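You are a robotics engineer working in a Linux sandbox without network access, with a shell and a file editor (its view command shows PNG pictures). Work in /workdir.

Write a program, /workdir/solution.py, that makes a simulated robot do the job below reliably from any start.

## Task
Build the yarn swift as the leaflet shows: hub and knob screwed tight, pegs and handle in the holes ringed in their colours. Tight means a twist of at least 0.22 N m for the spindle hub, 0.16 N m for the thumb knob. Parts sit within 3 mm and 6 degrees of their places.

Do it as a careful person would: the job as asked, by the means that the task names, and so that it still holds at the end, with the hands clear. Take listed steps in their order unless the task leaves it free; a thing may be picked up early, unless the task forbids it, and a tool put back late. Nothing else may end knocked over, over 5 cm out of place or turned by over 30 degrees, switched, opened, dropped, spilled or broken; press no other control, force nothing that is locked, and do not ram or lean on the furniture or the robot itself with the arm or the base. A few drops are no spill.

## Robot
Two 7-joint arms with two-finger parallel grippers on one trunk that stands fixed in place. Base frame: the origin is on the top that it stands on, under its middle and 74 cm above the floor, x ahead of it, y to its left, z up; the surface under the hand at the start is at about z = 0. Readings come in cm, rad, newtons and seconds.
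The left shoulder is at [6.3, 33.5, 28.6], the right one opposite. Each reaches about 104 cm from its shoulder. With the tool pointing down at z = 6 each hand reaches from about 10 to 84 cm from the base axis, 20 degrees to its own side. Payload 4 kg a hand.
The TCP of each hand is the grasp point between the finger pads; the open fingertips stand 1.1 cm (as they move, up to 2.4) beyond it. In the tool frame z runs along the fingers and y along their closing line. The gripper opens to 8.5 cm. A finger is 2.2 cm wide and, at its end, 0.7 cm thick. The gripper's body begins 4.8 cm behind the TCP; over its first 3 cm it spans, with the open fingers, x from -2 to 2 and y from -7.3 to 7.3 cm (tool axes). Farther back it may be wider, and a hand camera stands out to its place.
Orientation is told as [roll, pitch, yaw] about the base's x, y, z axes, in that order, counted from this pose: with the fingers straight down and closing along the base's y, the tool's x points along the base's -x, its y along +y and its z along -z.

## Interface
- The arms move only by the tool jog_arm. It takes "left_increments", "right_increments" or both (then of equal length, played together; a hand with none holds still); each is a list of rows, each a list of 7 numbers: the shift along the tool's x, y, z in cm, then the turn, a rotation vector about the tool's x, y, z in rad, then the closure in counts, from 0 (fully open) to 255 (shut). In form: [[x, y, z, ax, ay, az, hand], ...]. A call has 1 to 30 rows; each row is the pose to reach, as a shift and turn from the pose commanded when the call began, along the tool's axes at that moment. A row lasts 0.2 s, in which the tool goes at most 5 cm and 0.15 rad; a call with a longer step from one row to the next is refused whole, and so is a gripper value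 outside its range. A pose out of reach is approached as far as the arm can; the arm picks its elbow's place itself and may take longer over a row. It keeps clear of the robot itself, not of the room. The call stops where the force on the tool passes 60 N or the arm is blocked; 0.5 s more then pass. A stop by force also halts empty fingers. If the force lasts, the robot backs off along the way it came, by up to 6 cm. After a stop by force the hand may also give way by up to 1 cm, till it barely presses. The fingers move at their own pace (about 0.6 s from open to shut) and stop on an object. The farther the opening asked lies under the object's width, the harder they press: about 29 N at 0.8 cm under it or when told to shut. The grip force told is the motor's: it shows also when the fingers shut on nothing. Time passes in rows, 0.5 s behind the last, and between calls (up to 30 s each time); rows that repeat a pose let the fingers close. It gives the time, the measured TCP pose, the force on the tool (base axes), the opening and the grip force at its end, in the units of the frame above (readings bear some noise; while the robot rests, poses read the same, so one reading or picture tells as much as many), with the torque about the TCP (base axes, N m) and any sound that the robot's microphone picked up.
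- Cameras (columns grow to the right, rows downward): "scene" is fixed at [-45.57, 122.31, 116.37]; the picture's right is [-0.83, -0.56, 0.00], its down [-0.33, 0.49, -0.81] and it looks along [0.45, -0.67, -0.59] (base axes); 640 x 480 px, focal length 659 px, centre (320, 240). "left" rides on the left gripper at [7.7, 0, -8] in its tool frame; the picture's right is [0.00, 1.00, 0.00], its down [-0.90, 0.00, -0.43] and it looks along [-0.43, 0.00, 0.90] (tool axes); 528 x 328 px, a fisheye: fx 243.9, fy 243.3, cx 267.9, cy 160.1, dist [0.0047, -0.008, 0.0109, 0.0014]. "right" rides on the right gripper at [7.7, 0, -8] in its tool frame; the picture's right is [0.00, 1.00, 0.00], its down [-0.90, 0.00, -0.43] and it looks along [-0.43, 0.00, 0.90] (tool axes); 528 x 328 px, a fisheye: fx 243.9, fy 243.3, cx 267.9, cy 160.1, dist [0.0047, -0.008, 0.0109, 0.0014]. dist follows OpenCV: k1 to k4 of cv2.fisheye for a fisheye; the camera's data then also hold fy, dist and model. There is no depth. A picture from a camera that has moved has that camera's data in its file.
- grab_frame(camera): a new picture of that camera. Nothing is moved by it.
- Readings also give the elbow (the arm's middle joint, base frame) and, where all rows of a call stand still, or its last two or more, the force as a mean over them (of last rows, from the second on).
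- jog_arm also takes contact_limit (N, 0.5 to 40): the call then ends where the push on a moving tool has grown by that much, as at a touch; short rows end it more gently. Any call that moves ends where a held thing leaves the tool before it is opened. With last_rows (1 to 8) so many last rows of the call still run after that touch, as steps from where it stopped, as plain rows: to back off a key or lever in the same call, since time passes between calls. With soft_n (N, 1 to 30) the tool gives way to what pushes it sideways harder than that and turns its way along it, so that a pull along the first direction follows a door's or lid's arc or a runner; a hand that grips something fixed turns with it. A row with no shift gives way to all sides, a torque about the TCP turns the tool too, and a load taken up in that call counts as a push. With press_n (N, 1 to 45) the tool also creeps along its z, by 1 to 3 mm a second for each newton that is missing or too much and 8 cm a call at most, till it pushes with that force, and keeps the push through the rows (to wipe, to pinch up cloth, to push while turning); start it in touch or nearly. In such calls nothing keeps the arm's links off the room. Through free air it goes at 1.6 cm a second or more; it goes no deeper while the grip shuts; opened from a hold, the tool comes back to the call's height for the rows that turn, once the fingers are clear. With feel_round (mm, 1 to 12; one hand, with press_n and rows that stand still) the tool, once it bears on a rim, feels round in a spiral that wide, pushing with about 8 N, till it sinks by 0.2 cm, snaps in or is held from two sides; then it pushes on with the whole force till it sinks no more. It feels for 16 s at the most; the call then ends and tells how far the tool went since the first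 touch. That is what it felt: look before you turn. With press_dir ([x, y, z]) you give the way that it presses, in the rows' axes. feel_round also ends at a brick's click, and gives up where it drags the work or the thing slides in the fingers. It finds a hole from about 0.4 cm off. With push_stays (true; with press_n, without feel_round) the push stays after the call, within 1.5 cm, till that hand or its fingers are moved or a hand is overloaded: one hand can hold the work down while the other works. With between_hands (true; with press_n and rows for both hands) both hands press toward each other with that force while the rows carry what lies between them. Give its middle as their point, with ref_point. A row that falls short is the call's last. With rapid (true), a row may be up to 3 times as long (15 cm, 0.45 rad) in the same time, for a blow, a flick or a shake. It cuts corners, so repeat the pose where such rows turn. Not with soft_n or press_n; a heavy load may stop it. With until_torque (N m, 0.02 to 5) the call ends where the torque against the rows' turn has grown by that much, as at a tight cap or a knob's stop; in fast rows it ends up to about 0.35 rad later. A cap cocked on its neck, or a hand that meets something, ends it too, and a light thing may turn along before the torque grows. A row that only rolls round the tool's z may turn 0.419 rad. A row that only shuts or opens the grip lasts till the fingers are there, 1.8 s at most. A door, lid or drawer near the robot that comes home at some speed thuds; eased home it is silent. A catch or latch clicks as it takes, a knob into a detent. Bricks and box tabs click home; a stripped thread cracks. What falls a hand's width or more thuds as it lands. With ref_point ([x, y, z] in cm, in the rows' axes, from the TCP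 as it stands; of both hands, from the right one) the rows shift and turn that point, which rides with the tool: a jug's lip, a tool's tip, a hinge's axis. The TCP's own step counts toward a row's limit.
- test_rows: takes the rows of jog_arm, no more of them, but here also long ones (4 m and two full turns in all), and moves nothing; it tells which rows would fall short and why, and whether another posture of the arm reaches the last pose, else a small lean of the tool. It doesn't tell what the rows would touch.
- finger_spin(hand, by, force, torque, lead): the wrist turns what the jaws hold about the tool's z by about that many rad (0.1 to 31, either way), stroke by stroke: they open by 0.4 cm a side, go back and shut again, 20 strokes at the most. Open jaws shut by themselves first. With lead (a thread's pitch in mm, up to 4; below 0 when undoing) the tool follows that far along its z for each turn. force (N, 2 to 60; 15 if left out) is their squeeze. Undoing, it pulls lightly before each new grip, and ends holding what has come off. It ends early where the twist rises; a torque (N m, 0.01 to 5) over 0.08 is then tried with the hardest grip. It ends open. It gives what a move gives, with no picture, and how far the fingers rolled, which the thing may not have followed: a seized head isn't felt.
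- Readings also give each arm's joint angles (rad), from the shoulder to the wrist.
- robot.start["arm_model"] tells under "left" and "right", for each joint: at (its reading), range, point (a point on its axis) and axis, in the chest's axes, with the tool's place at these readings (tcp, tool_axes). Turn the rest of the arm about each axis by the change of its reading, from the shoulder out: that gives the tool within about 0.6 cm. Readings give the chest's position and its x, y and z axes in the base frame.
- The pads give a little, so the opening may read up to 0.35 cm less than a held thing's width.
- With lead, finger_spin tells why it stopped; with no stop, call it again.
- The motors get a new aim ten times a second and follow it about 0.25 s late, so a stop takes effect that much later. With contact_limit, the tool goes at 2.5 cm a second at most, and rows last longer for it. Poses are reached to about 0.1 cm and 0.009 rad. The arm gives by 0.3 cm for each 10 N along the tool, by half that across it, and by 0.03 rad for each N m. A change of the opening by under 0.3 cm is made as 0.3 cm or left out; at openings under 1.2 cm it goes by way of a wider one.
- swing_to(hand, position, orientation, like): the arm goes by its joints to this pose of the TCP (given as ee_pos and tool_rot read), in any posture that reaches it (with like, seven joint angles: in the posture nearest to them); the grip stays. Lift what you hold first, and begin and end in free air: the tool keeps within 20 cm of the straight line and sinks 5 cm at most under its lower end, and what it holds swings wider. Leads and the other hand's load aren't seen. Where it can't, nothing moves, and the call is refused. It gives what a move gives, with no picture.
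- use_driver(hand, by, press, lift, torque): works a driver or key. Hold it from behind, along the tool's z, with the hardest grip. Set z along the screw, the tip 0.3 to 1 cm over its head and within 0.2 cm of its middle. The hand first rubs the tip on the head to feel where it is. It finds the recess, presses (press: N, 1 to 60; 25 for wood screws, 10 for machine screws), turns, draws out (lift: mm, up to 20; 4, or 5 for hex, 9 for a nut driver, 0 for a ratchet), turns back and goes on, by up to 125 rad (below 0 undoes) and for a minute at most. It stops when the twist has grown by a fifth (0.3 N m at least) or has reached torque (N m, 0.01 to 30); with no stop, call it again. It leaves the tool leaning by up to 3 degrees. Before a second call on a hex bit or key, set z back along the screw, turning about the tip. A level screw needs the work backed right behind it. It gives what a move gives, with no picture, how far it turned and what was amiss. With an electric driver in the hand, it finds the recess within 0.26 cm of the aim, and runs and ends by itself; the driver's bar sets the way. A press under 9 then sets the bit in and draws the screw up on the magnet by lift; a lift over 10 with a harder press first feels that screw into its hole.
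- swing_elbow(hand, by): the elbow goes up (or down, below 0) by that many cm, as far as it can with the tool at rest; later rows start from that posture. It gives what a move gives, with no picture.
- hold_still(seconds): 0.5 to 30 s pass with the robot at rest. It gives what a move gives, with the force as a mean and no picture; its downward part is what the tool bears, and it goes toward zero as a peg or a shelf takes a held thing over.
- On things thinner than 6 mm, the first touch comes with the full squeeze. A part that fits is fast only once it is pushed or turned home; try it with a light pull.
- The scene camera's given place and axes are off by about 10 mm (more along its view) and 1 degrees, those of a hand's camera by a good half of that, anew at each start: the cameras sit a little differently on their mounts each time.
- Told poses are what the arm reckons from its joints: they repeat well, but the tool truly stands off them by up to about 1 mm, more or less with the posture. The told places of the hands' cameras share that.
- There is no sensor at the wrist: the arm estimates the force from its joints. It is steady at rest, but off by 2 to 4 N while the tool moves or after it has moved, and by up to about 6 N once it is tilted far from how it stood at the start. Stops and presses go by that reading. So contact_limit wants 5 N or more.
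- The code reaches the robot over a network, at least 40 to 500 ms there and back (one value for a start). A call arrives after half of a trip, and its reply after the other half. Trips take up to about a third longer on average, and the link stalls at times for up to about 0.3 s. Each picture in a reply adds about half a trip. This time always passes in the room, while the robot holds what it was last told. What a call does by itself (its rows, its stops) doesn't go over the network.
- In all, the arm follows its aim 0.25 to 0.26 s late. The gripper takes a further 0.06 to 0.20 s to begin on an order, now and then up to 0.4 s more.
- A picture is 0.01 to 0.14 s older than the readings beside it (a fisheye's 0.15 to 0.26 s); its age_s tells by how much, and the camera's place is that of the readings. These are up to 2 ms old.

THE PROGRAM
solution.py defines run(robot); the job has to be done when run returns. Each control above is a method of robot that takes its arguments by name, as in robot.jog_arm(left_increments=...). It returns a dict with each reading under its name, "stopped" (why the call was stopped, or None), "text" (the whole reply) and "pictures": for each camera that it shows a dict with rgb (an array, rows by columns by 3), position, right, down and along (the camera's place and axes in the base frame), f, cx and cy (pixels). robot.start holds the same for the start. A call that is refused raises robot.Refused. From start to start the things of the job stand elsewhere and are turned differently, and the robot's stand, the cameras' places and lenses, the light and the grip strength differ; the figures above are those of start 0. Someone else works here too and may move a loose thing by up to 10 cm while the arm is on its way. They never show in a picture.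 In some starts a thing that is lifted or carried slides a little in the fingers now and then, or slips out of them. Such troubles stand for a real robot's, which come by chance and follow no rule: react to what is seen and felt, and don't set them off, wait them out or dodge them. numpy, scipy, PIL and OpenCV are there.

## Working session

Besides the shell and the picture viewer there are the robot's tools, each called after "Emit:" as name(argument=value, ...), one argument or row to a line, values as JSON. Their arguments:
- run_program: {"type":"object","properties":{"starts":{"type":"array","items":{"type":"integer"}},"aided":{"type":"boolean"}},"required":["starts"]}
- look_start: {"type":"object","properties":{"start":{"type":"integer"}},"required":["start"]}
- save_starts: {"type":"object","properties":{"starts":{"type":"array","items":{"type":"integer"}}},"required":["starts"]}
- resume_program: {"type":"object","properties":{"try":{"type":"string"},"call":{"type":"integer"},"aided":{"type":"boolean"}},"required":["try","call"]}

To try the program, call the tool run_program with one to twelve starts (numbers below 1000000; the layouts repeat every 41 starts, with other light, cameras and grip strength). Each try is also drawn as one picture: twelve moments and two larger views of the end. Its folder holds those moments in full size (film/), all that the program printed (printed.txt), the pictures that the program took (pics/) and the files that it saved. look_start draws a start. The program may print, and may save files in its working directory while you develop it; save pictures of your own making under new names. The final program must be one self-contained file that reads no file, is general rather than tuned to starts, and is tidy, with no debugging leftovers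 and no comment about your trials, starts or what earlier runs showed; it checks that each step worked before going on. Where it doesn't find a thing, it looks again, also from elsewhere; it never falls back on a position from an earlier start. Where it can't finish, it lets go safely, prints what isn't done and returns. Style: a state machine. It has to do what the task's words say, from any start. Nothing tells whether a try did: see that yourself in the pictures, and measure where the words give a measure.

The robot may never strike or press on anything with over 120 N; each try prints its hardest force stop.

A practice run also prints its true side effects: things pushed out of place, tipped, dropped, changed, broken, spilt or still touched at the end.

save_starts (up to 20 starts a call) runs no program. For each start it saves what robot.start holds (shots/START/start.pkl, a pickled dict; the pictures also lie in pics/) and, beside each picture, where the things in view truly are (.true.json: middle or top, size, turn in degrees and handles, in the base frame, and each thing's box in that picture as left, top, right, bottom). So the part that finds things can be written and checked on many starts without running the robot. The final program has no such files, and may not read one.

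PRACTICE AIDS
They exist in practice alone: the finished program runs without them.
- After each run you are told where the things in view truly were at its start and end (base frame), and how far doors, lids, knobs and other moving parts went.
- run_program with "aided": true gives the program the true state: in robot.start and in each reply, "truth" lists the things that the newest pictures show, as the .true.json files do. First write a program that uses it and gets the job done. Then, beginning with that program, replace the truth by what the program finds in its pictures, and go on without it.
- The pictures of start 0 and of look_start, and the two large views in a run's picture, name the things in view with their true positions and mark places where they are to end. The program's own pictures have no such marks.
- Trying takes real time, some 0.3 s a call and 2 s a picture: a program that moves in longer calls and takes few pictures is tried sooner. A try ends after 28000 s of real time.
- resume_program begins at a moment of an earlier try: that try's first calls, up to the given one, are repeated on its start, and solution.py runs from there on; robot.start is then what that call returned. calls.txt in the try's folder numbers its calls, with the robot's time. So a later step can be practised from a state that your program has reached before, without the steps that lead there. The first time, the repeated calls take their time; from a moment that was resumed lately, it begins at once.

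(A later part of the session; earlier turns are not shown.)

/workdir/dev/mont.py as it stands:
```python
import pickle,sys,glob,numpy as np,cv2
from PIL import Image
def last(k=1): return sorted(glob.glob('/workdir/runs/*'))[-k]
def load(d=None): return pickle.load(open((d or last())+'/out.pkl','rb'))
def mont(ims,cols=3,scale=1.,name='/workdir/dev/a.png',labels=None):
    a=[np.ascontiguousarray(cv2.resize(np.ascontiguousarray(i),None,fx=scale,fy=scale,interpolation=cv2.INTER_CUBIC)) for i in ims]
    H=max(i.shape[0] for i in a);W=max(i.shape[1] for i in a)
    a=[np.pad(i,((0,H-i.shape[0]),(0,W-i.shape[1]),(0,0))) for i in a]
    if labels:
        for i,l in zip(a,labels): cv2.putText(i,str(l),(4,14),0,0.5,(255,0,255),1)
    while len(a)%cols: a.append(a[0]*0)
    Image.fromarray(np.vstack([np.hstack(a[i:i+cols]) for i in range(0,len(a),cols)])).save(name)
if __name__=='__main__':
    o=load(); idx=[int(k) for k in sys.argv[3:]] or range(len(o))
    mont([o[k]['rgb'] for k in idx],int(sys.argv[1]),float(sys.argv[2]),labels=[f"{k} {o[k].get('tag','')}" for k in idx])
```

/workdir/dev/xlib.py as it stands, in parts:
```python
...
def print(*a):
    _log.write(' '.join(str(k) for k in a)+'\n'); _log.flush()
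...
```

Emit:
run_program(
  starts=[2,3,4,7,8,11,13,15,20,22,23,24],
  aided=true,
)

```text
start 2: the program ran to its end; ended at 11 s after 9 calls; force stops 0; side effects: none; picture: runs/017_start2/film.png
truly, at the start (base frame, cm): studded foot bar middle [39.9, -16.4, 2.1], turned -101.0 degrees; cross foot bar middle [21.7, -2.0, 1.4], turned 47.0 degrees; bearing ring middle [32.6, 26.6, 0.4], turned 146.0 degrees; bearing ring middle [8.7, 16.1, 0.4], turned -96.0 degrees; lower arm middle [13.0, -2.3, 1.1], turned -137.0 degrees; upper arm middle [49.9, -34.1, 1.1], turned 52.0 degrees; skein peg middle [67.2, -37.1, 5.8], turned 60.0 degrees; skein peg middle [69.4, -33.2, 5.8], turned 60.0 degrees; skein peg middle [71.7, -29.3, 5.8], turned 60.0 degrees; skein peg middle [73.9, -25.4, 5.8], turned 60.0 degrees; winding handle middle [61.9, -48.3, 2.7], turned -130.0 degrees; spindle hub middle [19.1, -16.8, 1.8], turned -96.0 degrees; thumb knob middle [30.2, -36.7, 1.2], turned 26.0 degrees; yarn swift leaflet middle [58.2, 5.5, 13.3], turned -45.0 degrees; peg block middle [69.4, -33.2, 1.2], turned -30.0 degrees
truly, at the end (base frame, cm): studded foot bar middle [39.9, -16.4, 2.1], turned -101.0 degrees; cross foot bar middle [21.7, -2.0, 1.4], turned 47.0 degrees; bearing ring middle [32.6, 26.6, 0.4], turned 146.0 degrees; bearing ring middle [8.7, 16.1, 0.4], turned -96.0 degrees; lower arm middle [13.0, -2.3, 1.1], turned -137.0 degrees; upper arm middle [49.9, -34.1, 1.1], turned 52.0 degrees; skein peg middle [67.2, -37.1, 5.8], turned 60.0 degrees; skein peg middle [69.4, -33.2, 5.8], turned 60.0 degrees; skein peg middle [71.7, -29.3, 5.8], turned 60.0 degrees; skein peg middle [73.9, -25.4, 5.8], turned 60.0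 degrees; winding handle middle [61.9, -48.3, 2.7], turned -130.0 degrees; spindle hub middle [19.1, -16.8, 1.8], turned -96.0 degrees; thumb knob middle [30.2, -36.7, 1.2], turned 26.0 degrees; yarn swift leaflet middle [58.2, 5.5, 13.3], turned -45.0 degrees

start 3: the program ran to its end; ended at 11 s after 9 calls; force stops 0; side effects: none; picture: runs/017_start3/film.png
truly, at the start (base frame, cm): studded foot bar middle [32.8, -0.3, 2.1], turned -84.0 degrees; cross foot bar middle [45.5, 0.8, 1.4], turned 113.0 degrees; bearing ring middle [13.3, 38.7, 0.4], turned -152.0 degrees; bearing ring middle [20.7, 5.5, 0.4], turned 118.0 degrees; lower arm middle [25.0, 19.7, 1.1], turned 176.0 degrees; upper arm middle [44.5, -22.7, 1.1], turned -3.0 degrees; skein peg middle [30.0, -33.0, 5.8], turned 0.0 degrees; skein peg middle [34.5, -33.0, 5.8], turned 0.0 degrees; skein peg middle [39.0, -33.0, 5.8], turned 0.0 degrees; skein peg middle [43.5, -33.0, 5.8], turned 0.0 degrees; winding handle middle [42.8, -15.0, 2.7], turned 73.0 degrees; spindle hub middle [24.7, 32.0, 1.8], turned -92.0 degrees; thumb knob middle [34.4, -42.1, 1.2], turned -72.0 degrees; yarn swift leaflet middle [65.4, 3.9, 13.3], turned -92.0 degrees; peg block middle [34.5, -33.0, 1.2], turned -90.0 degrees
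truly, at the end (base frame, cm): studded foot bar middle [32.8, -0.3, 2.1], turned -84.0 degrees; cross foot bar middle [45.5, 0.8, 1.4], turned 113.0 degrees; bearing ring middle [13.3, 38.7, 0.4], turned -152.0 degrees; bearing ring middle [20.7, 5.5, 0.4], turned 118.0 degrees; lower arm middle [25.0, 19.7, 1.1], turned 176.0 degrees; upper arm middle [44.5, -22.7, 1.1], turned -3.0 degrees; skein peg middle [30.0, -33.0, 5.8], turned 0.0 degrees; skein peg middle [34.5, -33.0, 5.8], turned 0.0 degrees; skein peg middle [39.0, -33.0, 5.8], turned 0.0 degrees; skein peg middle [43.5, -33.0, 5.8], turned 0.0 degrees; winding handle middle [42.8, -15.0, 2.7], turned 73.0 degrees; spindle hub middle [24.7, 32.0, 1.8], turned -92.0 degrees; thumb knob middle [34.4, -42.1, 1.2], turned -72.0 degrees; peg block middle [34.5, -33.0, 1.2], turned -90.0 degrees

start 4: the program ran to its end; ended at 11 s after 9 calls; force stops 0; side effects: none; picture: runs/017_start4/film.png
truly, at the start (base frame, cm): studded foot bar middle [36.2, -15.9, 2.1], turned 106.0 degrees; cross foot bar middle [24.6, 5.4, 1.4], turned -5.0 degrees; bearing ring middle [15.9, 12.4, 0.4], turned 89.0 degrees; bearing ring middle [51.0, -4.5, 0.4], turned 143.0 degrees; lower arm middle [42.9, 18.7, 1.1], turned 2.0 degrees; upper arm middle [34.9, -35.5, 1.1], turned -1.0 degrees; skein peg middle [25.1, -42.2, 5.8], turned 4.0 degrees; skein peg middle [29.6, -41.9, 5.8], turned 4.0 degrees; skein peg middle [34.1, -41.6, 5.8], turned 4.0 degrees; skein peg middle [38.5, -41.3, 5.8], turned 4.0 degrees; winding handle middle [51.0, -28.2, 2.7], turned -35.0 degrees; spindle hub middle [47.8, 7.0, 1.8], turned 117.0 degrees; thumb knob middle [23.5, -5.2, 1.2], turned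 -10.0 degrees; yarn swift leaflet middle [66.0, -7.8, 13.3], turned -90.0 degrees; peg block middle [29.6, -41.9, 1.2], turned -86.0 degrees
truly, at the end (base frame, cm): studded foot bar middle [36.2, -15.9, 2.1], turned 106.0 degrees; cross foot bar middle [24.6, 5.4, 1.4], turned -5.0 degrees; bearing ring middle [15.9, 12.4, 0.4], turned 89.0 degrees; bearing ring middle [51.0, -4.5, 0.4], turned 143.0 degrees; lower arm middle [42.9, 18.7, 1.1], turned 2.0 degrees; upper arm middle [34.9, -35.5, 1.1], turned -1.0 degrees; skein peg middle [25.1, -42.2, 5.8], turned 4.0 degrees; skein peg middle [29.6, -41.9, 5.8], turned 4.0 degrees; skein peg middle [34.1, -41.6, 5.8], turned 4.0 degrees; skein peg middle [38.5, -41.3, 5.8], turned 4.0 degrees; winding handle middle [51.0, -28.2, 2.7], turned -35.0 degrees; spindle hub middle [47.8, 7.0, 1.8], turned 117.0 degrees; thumb knob middle [23.5, -5.2, 1.2], turned -10.0 degrees

start 7: the program ran to its end; ended at 13 s after 9 calls; force stops 0; side effects: none; picture: runs/017_start7/film.png
truly, at the start (base frame, cm): studded foot bar middle [31.1, -24.5, 2.1], turned -172.0 degrees; cross foot bar middle [39.1, 7.3, 1.4], turned -152.0 degrees; bearing ring middle [22.0, 2.0, 0.4], turned -56.0 degrees; bearing ring middle [24.6, 18.6, 0.4], turned -95.0 degrees; lower arm middle [21.0, 25.1, 1.1], turned -178.0 degrees; upper arm middle [51.1, -34.3, 1.1], turned 90.0 degrees; skein peg middle [31.8, -32.3, 5.8], turned -1.0 degrees; skein peg middle [36.3, -32.4, 5.8], turned -1.0 degrees; skein peg middle [40.8, -32.5, 5.8], turned -1.0 degrees; skein peg middle [45.3, -32.6, 5.8], turned -1.0 degrees; winding handle middle [16.9, -10.1, 2.7], turned -13.0 degrees; spindle hub middle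 [45.7, 38.9, 1.8], turned -26.0 degrees; thumb knob middle [31.0, -10.5, 1.2], turned -105.0 degrees; yarn swift leaflet middle [65.0, -4.4, 13.3], turned -88.0 degrees; peg block middle [36.3, -32.4, 1.2], turned -91.0 degrees
truly, at the end (base frame, cm): studded foot bar middle [31.1, -24.5, 2.1], turned -172.0 degrees; cross foot bar middle [39.1, 7.3, 1.4], turned -152.0 degrees; bearing ring middle [22.0, 2.0, 0.4], turned -56.0 degrees; bearing ring middle [24.6, 18.6, 0.4], turned -95.0 degrees; lower arm middle [21.0, 25.1, 1.1], turned -178.0 degrees; upper arm middle [51.1, -34.3, 1.1], turned 90.0 degrees; skein peg middle [31.8, -32.3, 5.8], turned -1.0 degrees; skein peg middle [36.3, -32.4, 5.8], turned -1.0 degrees; skein peg middle [40.8, -32.5, 5.8], turned -1.0 degrees; skein peg middle [45.3, -32.6, 5.8], turned -1.0 degrees; winding handle middle [16.9, -10.1, 2.7], turned -13.0 degrees; spindle hub middle [45.7, 38.9, 1.8], turned -26.0 degrees; thumb knob middle [31.0, -10.5, 1.2], turned -105.0 degrees; peg block middle [36.3, -32.4, 1.2], turned -91.0 degrees

start 8: the program ran to its end; ended at 11 s after 9 calls; force stops 0; side effects: none; picture: runs/017_start8/film.png
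truly, at the start (base frame, cm): studded foot bar middle [20.0, 18.8, 2.1], turned 68.0 degrees; cross foot bar middle [47.2, 18.2, 1.4], turned 102.0 degrees; bearing ring middle [27.8, 57.2, 0.4], turned 111.0 degrees; bearing ring middle [37.4, 24.9, 0.4], turned 115.0 degrees; lower arm middle [29.4, 43.4, 1.1], turned -10.0 degrees; upper arm middle [48.4, -22.2, 1.1], turned 2.0 degrees; skein peg middle [39.7, -2.3, 5.8], turned -30.0 degrees; skein peg middle [43.6, -4.6, 5.8], turned -30.0 degrees; skein peg middle [47.5, -6.8, 5.8], turned -30.0 degrees; skein peg middle [51.4, -9.1, 5.8], turned -30.0 degrees; winding handle middle [15.6, -7.5, 2.7], turned -156.0 degrees; spindle hub middle [50.0, 52.4, 1.8], turned 10.0 degrees; thumb knob middle [30.6, 26.0, 1.2], turned 161.0 degrees; peg block middle [43.6, -4.6, 1.2], turned -120.0 degrees; yarn swift leaflet middle [66.4, 21.7, 13.3], turned -89.0 degrees
truly, at the end (base frame, cm): studded foot bar middle [20.0, 18.8, 2.1], turned 68.0 degrees; cross foot bar middle [47.2, 18.2, 1.4], turned 102.0 degrees; bearing ring middle [27.8, 57.2, 0.4], turned 111.0 degrees; bearing ring middle [37.4, 24.9, 0.4], turned 115.0 degrees; lower arm middle [29.4, 43.4, 1.1], turned -10.0 degrees; upper arm middle [48.4, -22.2, 1.1], turned 2.0 degrees; skein peg middle [39.7, -2.3, 5.8], turned -30.0 degrees; skein peg middle [43.6, -4.6, 5.8], turned -30.0 degrees; skein peg middle [47.5, -6.8, 5.8], turned -30.0 degrees; skein peg middle [51.4, -9.1, 5.8], turned -30.0 degrees; winding handle middle [15.6, -7.5, 2.7], turned -156.0 degrees; spindle hub middle [50.0, 52.4, 1.8], turned 10.0 degrees; thumb knob middle [30.6, 26.0, 1.2], turned 161.0 degrees

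start 11: the program ran to its end; ended at 10 s after 9 calls; force stops 0; side effects: none; picture: runs/017_start11/film.png
truly, at the start (base frame, cm): studded foot bar middle [35.2, 28.8, 2.1], turned 20.0 degrees; cross foot bar middle [21.4, 7.2, 1.4], turned -35.0 degrees; bearing ring middle [19.2, 56.4, 0.4], turned -4.0 degrees; bearing ring middle [47.6, 52.4, 0.4], turned -71.0 degrees; lower arm middle [13.8, 42.3, 1.1], turned 178.0 degrees; upper arm middle [40.0, -30.0, 1.1], turned -168.0 degrees; skein peg middle [23.8, -12.4, 5.8], turned 11.0 degrees; skein peg middle [28.2, -11.5, 5.8], turned 11.0 degrees; skein peg middle [32.6, -10.7, 5.8], turned 11.0 degrees; skein peg middle [37.0, -9.8, 5.8], turned 11.0 degrees; winding handle middle [43.9, -14.1, 2.7], turned -130.0 degrees; spindle hub middle [16.6, 30.2, 1.8], turned 75.0 degrees; thumb knob middle [4.4, -15.1, 1.2], turned -77.0 degrees; peg block middle [28.2, -11.5, 1.2], turned -79.0 degrees; yarn swift leaflet middle [60.9, 17.8, 13.3], turned -92.0 degrees
truly, at the end (base frame, cm): studded foot bar middle [35.2, 28.8, 2.1], turned 20.0 degrees; cross foot bar middle [21.4, 7.2, 1.4], turned -35.0 degrees; bearing ring middle [19.2, 56.4, 0.4], turned -4.0 degrees; bearing ring middle [47.6, 52.4, 0.4], turned -71.0 degrees; lower arm middle [13.8, 42.3, 1.1], turned 178.0 degrees; upper arm middle [40.0, -30.0, 1.1], turned -168.0 degrees; skein peg middle [23.8, -12.4, 5.8], turned 11.0 degrees; skein peg middle [28.2, -11.5, 5.8], turned 11.0 degrees; skein peg middle [32.6, -10.7, 5.8], turned 11.0 degrees; skein peg middle [37.0, -9.8, 5.8], turned 11.0 degrees; winding handle middle [43.9, -14.1, 2.7], turned -130.0 degrees; spindle hub middle [16.6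, 30.2, 1.8], turned 75.0 degrees; thumb knob middle [4.4, -15.1, 1.2], turned -77.0 degrees; yarn swift leaflet middle [60.9, 17.8, 13.3], turned -92.0 degrees; peg block middle [28.2, -11.5, 1.2], turned -79.0 degrees

start 13: the program ran to its end; ended at 11 s after 9 calls; force stops 0; side effects: none; picture: runs/017_start13/film.png
truly, at the start (base frame, cm): studded foot bar middle [34.1, 0.3, 2.1], turned -158.0 degrees; cross foot bar middle [40.2, 56.4, 1.4], turned 170.0 degrees; bearing ring middle [37.2, 32.5, 0.4], turned 166.0 degrees; bearing ring middle [29.8, 30.3, 0.4], turned 124.0 degrees; lower arm middle [26.6, 44.5, 1.1], turned 177.0 degrees; upper arm middle [36.8, -10.1, 1.1], turned 1.0 degrees; skein peg middle [22.6, -27.0, 5.8], turned 23.0 degrees; skein peg middle [26.7, -25.2, 5.8], turned 23.0 degrees; skein peg middle [30.9, -23.5, 5.8], turned 23.0 degrees; skein peg middle [35.0, -21.7, 5.8], turned 23.0 degrees; winding handle middle [49.8, -29.4, 2.7], turned 169.0 degrees; spindle hub middle [45.2, 22.3, 1.8], turned -30.0 degrees; thumb knob middle [30.6, 15.9, 1.2], turned -60.0 degrees; yarn swift leaflet middle [63.5, 18.0, 13.3], turned -97.0 degrees; peg block middle [26.7, -25.2, 1.2], turned -67.0 degrees
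truly, at the end (base frame, cm): studded foot bar middle [34.1, 0.3, 2.1], turned -158.0 degrees; cross foot bar middle [40.2, 56.4, 1.4], turned 170.0 degrees; bearing ring middle [37.2, 32.5, 0.4], turned 166.0 degrees; bearing ring middle [29.8, 30.3, 0.4], turned 124.0 degrees; lower arm middle [26.6, 44.5, 1.1], turned 177.0 degrees; upper arm middle [36.8, -10.1, 1.1], turned 1.0 degrees; skein peg middle [22.6, -27.0, 5.8], turned 23.0 degrees; skein peg middle [26.7, -25.2, 5.8], turned 23.0 degrees; skein peg middle [30.9, -23.5, 5.8], turned 23.0 degrees; skein peg middle [35.0, -21.7, 5.8], turned 23.0 degrees; winding handle middle [49.8, -29.4, 2.7], turned 169.0 degrees; spindle hub middle [45.2, 22.3, 1.8], turned -30.0 degrees; thumb knob middle [30.6, 15.9, 1.2], turned -60.0 degrees; peg block middle [26.7, -25.2, 1.2], turned -67.0 degrees; yarn swift leaflet middle [63.5, 18.0, 13.3], turned -97.0 degrees

start 15: the program ran to its end; ended at 10 s after 9 calls; force stops 0; side effects: none; picture: runs/017_start15/film.png
truly, at the start (base frame, cm): studded foot bar middle [28.1, 8.6, 2.1], turned 4.0 degrees; cross foot bar middle [26.3, 32.2, 1.4], turned 5.0 degrees; bearing ring middle [19.7, 44.4, 0.4], turned -164.0 degrees; bearing ring middle [14.3, 20.5, 0.4], turned 77.0 degrees; lower arm middle [35.4, 38.8, 1.1], turned 0.0 degrees; upper arm middle [22.7, -13.5, 1.1], turned 5.0 degrees; skein peg middle [18.5, -24.4, 5.8], turned 9.0 degrees; skein peg middle [22.9, -23.7, 5.8], turned 9.0 degrees; skein peg middle [27.4, -23.0, 5.8], turned 9.0 degrees; skein peg middle [31.8, -22.3, 5.8], turned 9.0 degrees; winding handle middle [38.8, -5.2, 2.7], turned 116.0 degrees; spindle hub middle [5.8, 48.8, 1.8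], turned 5.0 degrees; thumb knob middle [44.3, -4.6, 1.2], turned 47.0 degrees; yarn swift leaflet middle [61.1, 8.1, 13.3], turned -90.0 degrees; peg block middle [22.9, -23.7, 1.2], turned -81.0 degrees
truly, at the end (base frame, cm): studded foot bar middle [28.1, 8.6, 2.1], turned 4.0 degrees; cross foot bar middle [26.3, 32.2, 1.4], turned 5.0 degrees; bearing ring middle [19.7, 44.4, 0.4], turned -164.0 degrees; bearing ring middle [14.3, 20.5, 0.4], turned 77.0 degrees; lower arm middle [35.4, 38.8, 1.1], turned 0.0 degrees; upper arm middle [22.7, -13.5, 1.1], turned 5.0 degrees; skein peg middle [18.5, -24.4, 5.8], turned 9.0 degrees; skein peg middle [22.9, -23.7, 5.8], turned 9.0 degrees; skein peg middle [27.4, -23.0, 5.8], turned 9.0 degrees; skein peg middle [31.8, -22.3, 5.8], turned 9.0 degrees; winding handle middle [38.8, -5.2, 2.7], turned 116.0 degrees; spindle hub middle [5.8, 48.8, 1.8], turned 5.0 degrees; thumb knob middle [44.3, -4.6, 1.2], turned 47.0 degrees; peg block middle [22.9, -23.7, 1.2], turned -81.0 degrees

start 20: the program ran to its end; ended at 14 s after 9 calls; force stops 0; side effects: none; picture: runs/017_start20/film.png
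truly, at the start (base frame, cm): studded foot bar middle [15.5, -12.4, 2.1], turned -76.0 degrees; cross foot bar middle [29.0, -13.7, 1.4], turned 110.0 degrees; bearing ring middle [16.6, 7.8, 0.4], turned 97.0 degrees; bearing ring middle [31.5, 7.9, 0.4], turned -31.0 degrees; lower arm middle [13.8, 20.5, 1.1], turned 173.0 degrees; upper arm middle [39.0, -34.5, 1.1], turned 0.0 degrees; skein peg middle [21.9, -41.0, 5.8], turned -7.0 degrees; skein peg middle [26.4, -41.5, 5.8], turned -7.0 degrees; skein peg middle [30.8, -42.1, 5.8], turned -7.0 degrees; skein peg middle [35.3, -42.6, 5.8], turned -7.0 degrees; winding handle middle [45.6, -48.9, 2.7], turned -115.0 degrees; spindle hub middle [46.5, 29.2, 1.8], turned 1.0 degrees; thumb knob middle [40.7, 1.4, 1.2], turned 94.0 degrees; yarn swift leaflet middle [60.3, -0.1, 13.3], turned -108.0 degrees; peg block middle [26.4, -41.5, 1.2], turned -97.0 degrees
truly, at the end (base frame, cm): studded foot bar middle [15.5, -12.4, 2.1], turned -76.0 degrees; cross foot bar middle [29.0, -13.7, 1.4], turned 110.0 degrees; bearing ring middle [16.6, 7.8, 0.4], turned 97.0 degrees; bearing ring middle [31.5, 7.9, 0.4], turned -31.0 degrees; lower arm middle [13.8, 20.5, 1.1], turned 173.0 degrees; upper arm middle [39.0, -34.5, 1.1], turned 0.0 degrees; skein peg middle [21.9, -41.0, 5.8], turned -7.0 degrees; skein peg middle [26.4, -41.5, 5.8], turned -7.0 degrees; skein peg middle [30.8, -42.1, 5.8], turned -7.0 degrees; skein peg middle [35.3, -42.6, 5.8], turned -7.0 degrees; winding handle middle [45.6, -48.9, 2.7], turned -115.0 degrees; spindle hub middle [46.5, 29.2, 1.8], turned 1.0 degrees; thumb knob middle [40.7, 1.4, 1.2], turned 94.0 degrees

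start 22: the program ran to its end; ended at 12 s after 9 calls; force stops 0; side effects: none; picture: runs/017_start22/film.png
truly, at the start (base frame, cm): studded foot bar middle [26.9, 31.4, 2.1], turned 155.0 degrees; cross foot bar middle [31.9, 7.4, 1.4], turned -57.0 degrees; bearing ring middle [4.6, 44.9, 0.4], turned -4.0 degrees; bearing ring middle [46.0, 28.1, 0.4], turned 19.0 degrees; lower arm middle [38.4, 58.7, 1.1], turned -119.0 degrees; upper arm middle [39.9, -10.6, 1.1], turned 4.0 degrees; skein peg middle [27.5, -18.0, 5.8], turned 0.0 degrees; skein peg middle [32.0, -17.9, 5.8], turned 0.0 degrees; skein peg middle [36.5, -17.9, 5.8], turned 0.0 degrees; skein peg middle [41.0, -17.9, 5.8], turned 0.0 degrees; winding handle middle [43.5, -25.8, 2.7], turned -3.0 degrees; spindle hub middle [20.5, 51.1, 1.8], turned -49.0 degrees; thumb knob middle [28.3, -31.6, 1.2], turned 15.0 degrees; yarn swift leaflet middle [61.7, 18.0, 13.3], turned -90.0 degrees; peg block middle [32.0, -17.9, 1.2], turned -90.0 degrees
truly, at the end (base frame, cm): studded foot bar middle [26.9, 31.4, 2.1], turned 155.0 degrees; cross foot bar middle [31.9, 7.4, 1.4], turned -57.0 degrees; bearing ring middle [4.6, 44.9, 0.4], turned -4.0 degrees; bearing ring middle [46.0, 28.1, 0.4], turned 19.0 degrees; lower arm middle [38.4, 58.7, 1.1], turned -119.0 degrees; upper arm middle [39.9, -10.6, 1.1], turned 4.0 degrees; skein peg middle [27.5, -18.0, 5.8], turned 0.0 degrees; skein peg middle [32.0, -17.9, 5.8], turned 0.0 degrees; skein peg middle [36.5, -17.9, 5.8], turned 0.0 degrees; skein peg middle [41.0, -17.9, 5.8], turned 0.0 degrees; winding handle middle [43.5, -25.8, 2.7], turned -3.0 degrees; spindle hub middle [20.5, 51.1, 1.8], turned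 -49.0 degrees; thumb knob middle [28.3, -31.6, 1.2], turned 15.0 degrees; peg block middle [32.0, -17.9, 1.2], turned -90.0 degrees; yarn swift leaflet middle [61.7, 18.0, 13.3], turned -90.0 degrees

start 23: the program ran to its end; ended at 11 s after 9 calls; force stops 0; side effects: none; picture: runs/017_start23/film.png
truly, at the start (base frame, cm): studded foot bar middle [38.3, 6.2, 2.1], turned 2.0 degrees; cross foot bar middle [38.6, 25.2, 1.4], turned -1.0 degrees; bearing ring middle [15.8, 22.6, 0.4], turned -118.0 degrees; bearing ring middle [33.8, 48.5, 0.4], turned 68.0 degrees; lower arm middle [41.6, 40.2, 1.1], turned 9.0 degrees; upper arm middle [21.9, -17.0, 1.1], turned 178.0 degrees; skein peg middle [28.7, -25.3, 5.8], turned -19.0 degrees; skein peg middle [32.9, -26.8, 5.8], turned -19.0 degrees; skein peg middle [37.2, -28.2, 5.8], turned -19.0 degrees; skein peg middle [41.4, -29.7, 5.8], turned -19.0 degrees; winding handle middle [27.8, -2.5, 2.7], turned -28.0 degrees; spindle hub middle [11.8, 43.7, 1.8], turned 21.0 degrees; thumb knob middle [45.3, -8.3, 1.2], turned 43.0 degrees; peg block middle [32.9, -26.8, 1.2], turned -109.0 degrees; yarn swift leaflet middle [64.5, 11.8, 13.3], turned -92.0 degrees
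truly, at the end (base frame, cm): studded foot bar middle [38.3, 6.2, 2.1], turned 2.0 degrees; cross foot bar middle [38.6, 25.2, 1.4], turned -1.0 degrees; bearing ring middle [15.8, 22.6, 0.4], turned -118.0 degrees; bearing ring middle [33.8, 48.5, 0.4], turned 68.0 degrees; lower arm middle [41.6, 40.2, 1.1], turned 9.0 degrees; upper arm middle [21.9, -17.0, 1.1], turned 178.0 degrees; skein peg middle [28.7, -25.3, 5.8], turned -19.0 degrees; skein peg middle [32.9, -26.8, 5.8], turned -19.0 degrees; skein peg middle [37.2, -28.2, 5.8], turned -19.0 degrees; skein peg middle [41.4, -29.7, 5.8], turned -19.0 degrees; winding handle middle [27.8, -2.5, 2.7], turned -28.0 degrees; spindle hub middle [11.8, 43.7, 1.8], turned 21.0 degrees; thumb knob middle [45.3, -8.3, 1.2], turned 43.0 degrees; peg block middle [32.9, -26.8, 1.2], turned -109.0 degrees

start 24: the program ran to its end; ended at 14 s after 9 calls; force stops 0; side effects: none; picture: runs/017_start24/film.png
truly, at the start (base frame, cm): studded foot bar middle [22.8, 11.0, 2.1], turned -6.0 degrees; cross foot bar middle [44.2, 30.3, 1.4], turned -119.0 degrees; bearing ring middle [34.3, 62.6, 0.4], turned -83.0 degrees; bearing ring middle [24.0, 25.0, 0.4], turned -109.0 degrees; lower arm middle [42.2, 47.4, 1.1], turned 1.0 degrees; upper arm middle [29.0, 0.0, 1.1], turned 4.0 degrees; skein peg middle [30.1, -17.1, 5.8], turned -9.0 degrees; skein peg middle [34.6, -17.9, 5.8], turned -9.0 degrees; skein peg middle [39.0, -18.6, 5.8], turned -9.0 degrees; skein peg middle [43.5, -19.3, 5.8], turned -9.0 degrees; winding handle middle [18.7, -15.3, 2.7], turned -111.0 degrees; spindle hub middle [15.9, 51.7, 1.8], turned -13.0 degrees; thumb knob middle [43.6, 11.0, 1.2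], turned -66.0 degrees; peg block middle [34.6, -17.9, 1.2], turned -99.0 degrees; yarn swift leaflet middle [64.5, 21.1, 13.3], turned -91.0 degrees
truly, at the end (base frame, cm): studded foot bar middle [22.8, 11.0, 2.1], turned -6.0 degrees; cross foot bar middle [44.2, 30.3, 1.4], turned -119.0 degrees; bearing ring middle [34.3, 62.6, 0.4], turned -83.0 degrees; bearing ring middle [24.0, 25.0, 0.4], turned -109.0 degrees; lower arm middle [42.2, 47.4, 1.1], turned 1.0 degrees; upper arm middle [29.0, 0.0, 1.1], turned 4.0 degrees; skein peg middle [30.1, -17.1, 5.8], turned -9.0 degrees; skein peg middle [34.6, -17.9, 5.8], turned -9.0 degrees; skein peg middle [39.0, -18.6, 5.8], turned -9.0 degrees; skein peg middle [43.5, -19.3, 5.8], turned -9.0 degrees; winding handle middle [18.7, -15.3, 2.7], turned -111.0 degrees; spindle hub middle [15.9, 51.7, 1.8], turned -13.0 degrees; thumb knob middle [43.6, 11.0, 1.2], turned -66.0 degrees; peg block middle [34.6, -17.9, 1.2], turned -99.0 degrees
```

```bash
cd /workdir; tail -qn1 runs/017*/log.txt; grep -c "reach" runs/017*/log.txt | tr '\n' ' '; python3 - <<'E'
import sys
sys.path.insert(0,'/workdir/dev')
from mont import *
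o=load('/workdir/runs/017_start2')[2:]+load('/workdir/runs/017_start22')[2:]
mont([p['rgb'] for p in o],3,1,labels=[p['hand']+p['tag'] for p in o])
E
```

```text
real 1798199684.433104 19.402679920196533
real 1798199629.624531 21.48919153213501
real 1798199656.9400718 21.51737117767334
real 1798199686.9006793 19.950811624526978
real 1798199685.2420113 23.048733234405518
real 1798199686.139311 21.177772045135498
real 1798199660.3326445 20.96049976348877
real 1798199658.7783964 24.026838064193726
real 1798199628.6087182 21.5858473777771
real 1798199657.9913096 21.883453369140625
real 1798199631.8065143 24.356334447860718
real 1798199631.9946165 22.73663067817688
runs/017_start11/log.txt:0 runs/017_start13/log.txt:0 runs/017_start15/log.txt:0 runs/017_start2/log.txt:0 runs/017_start20/log.txt:0 runs/017_start22/log.txt:0 runs/017_start23/log.txt:0 runs/017_start24/log.txt:0 runs/017_start3/log.txt:0 runs/017_start4/log.txt:0 runs/017_start7/log.txt:0 runs/017_start8/log.txt:0 
```

View /workdir/dev/a.png

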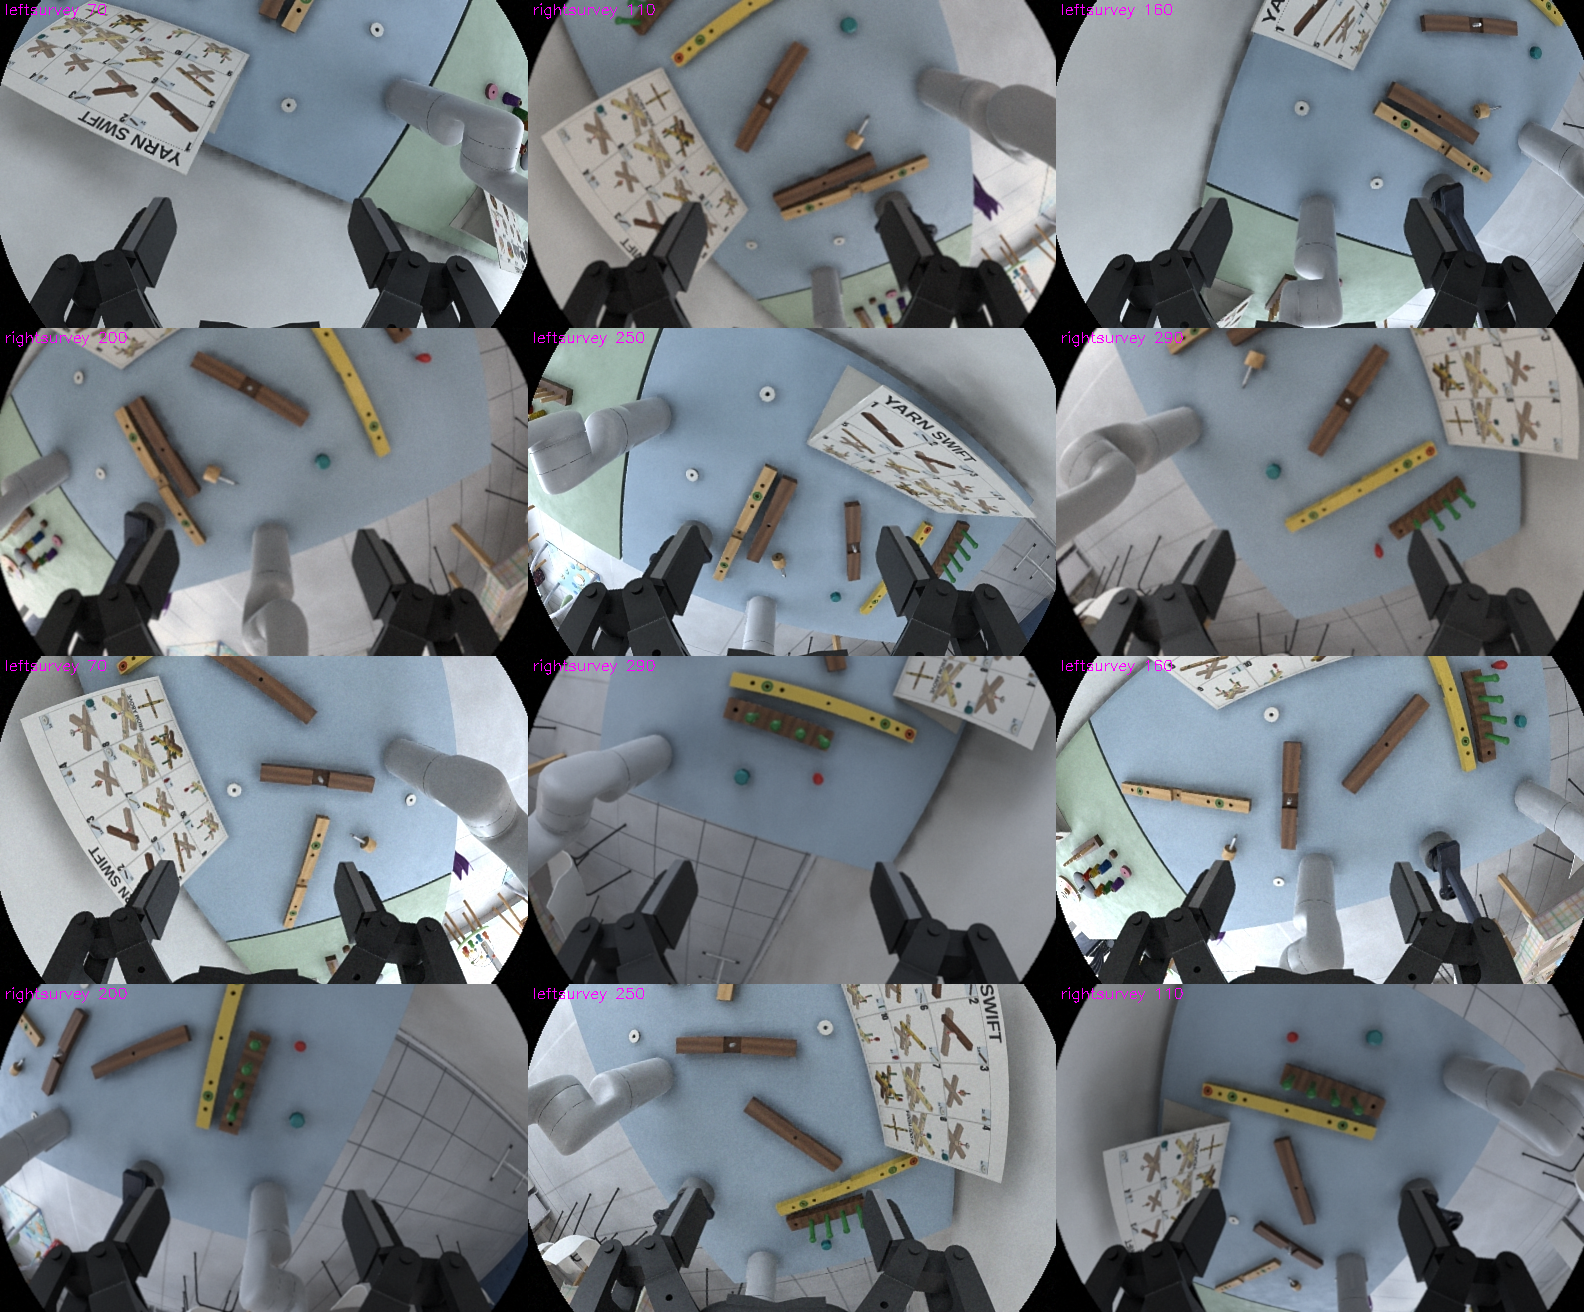

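```bash
cd /workdir; python3 - <<'E'
import sys,glob,os
sys.path.insert(0,'/workdir/dev')
from mont import *
A=[]
for d in sorted(glob.glob('runs/0[01]*_start0')):
    if os.path.exists(d+'/out.pkl') and d[5:8] not in('003','004'):
        o=load(d); print(d,len(o))
        for i,p in enumerate(o):
            h=p['hand']; A.append((d[6:8]+'.'+str(i),p))
sel=[a for a in A if a[1]['st'][a[1]['hand']+'_ee_pos'][2]<20]
print(len(sel))
sel=sel[::max(1,len(sel)//48)][:48]
mont([p['rgb'][:, 64:464] for n,p in sel],8,.55,labels=[n+' z%.0f'%p['st'][p['hand']+'_ee_pos'][2] for n,p in sel])
E
```

```text
runs/005_start0 7
runs/006_start0 10
runs/007_start0 7
runs/008_start0 9
runs/009_start0 3
runs/010_start0 11
runs/011_start0 12
runs/012_start0 24
runs/013_start0 2
runs/014_start0 31
114
```

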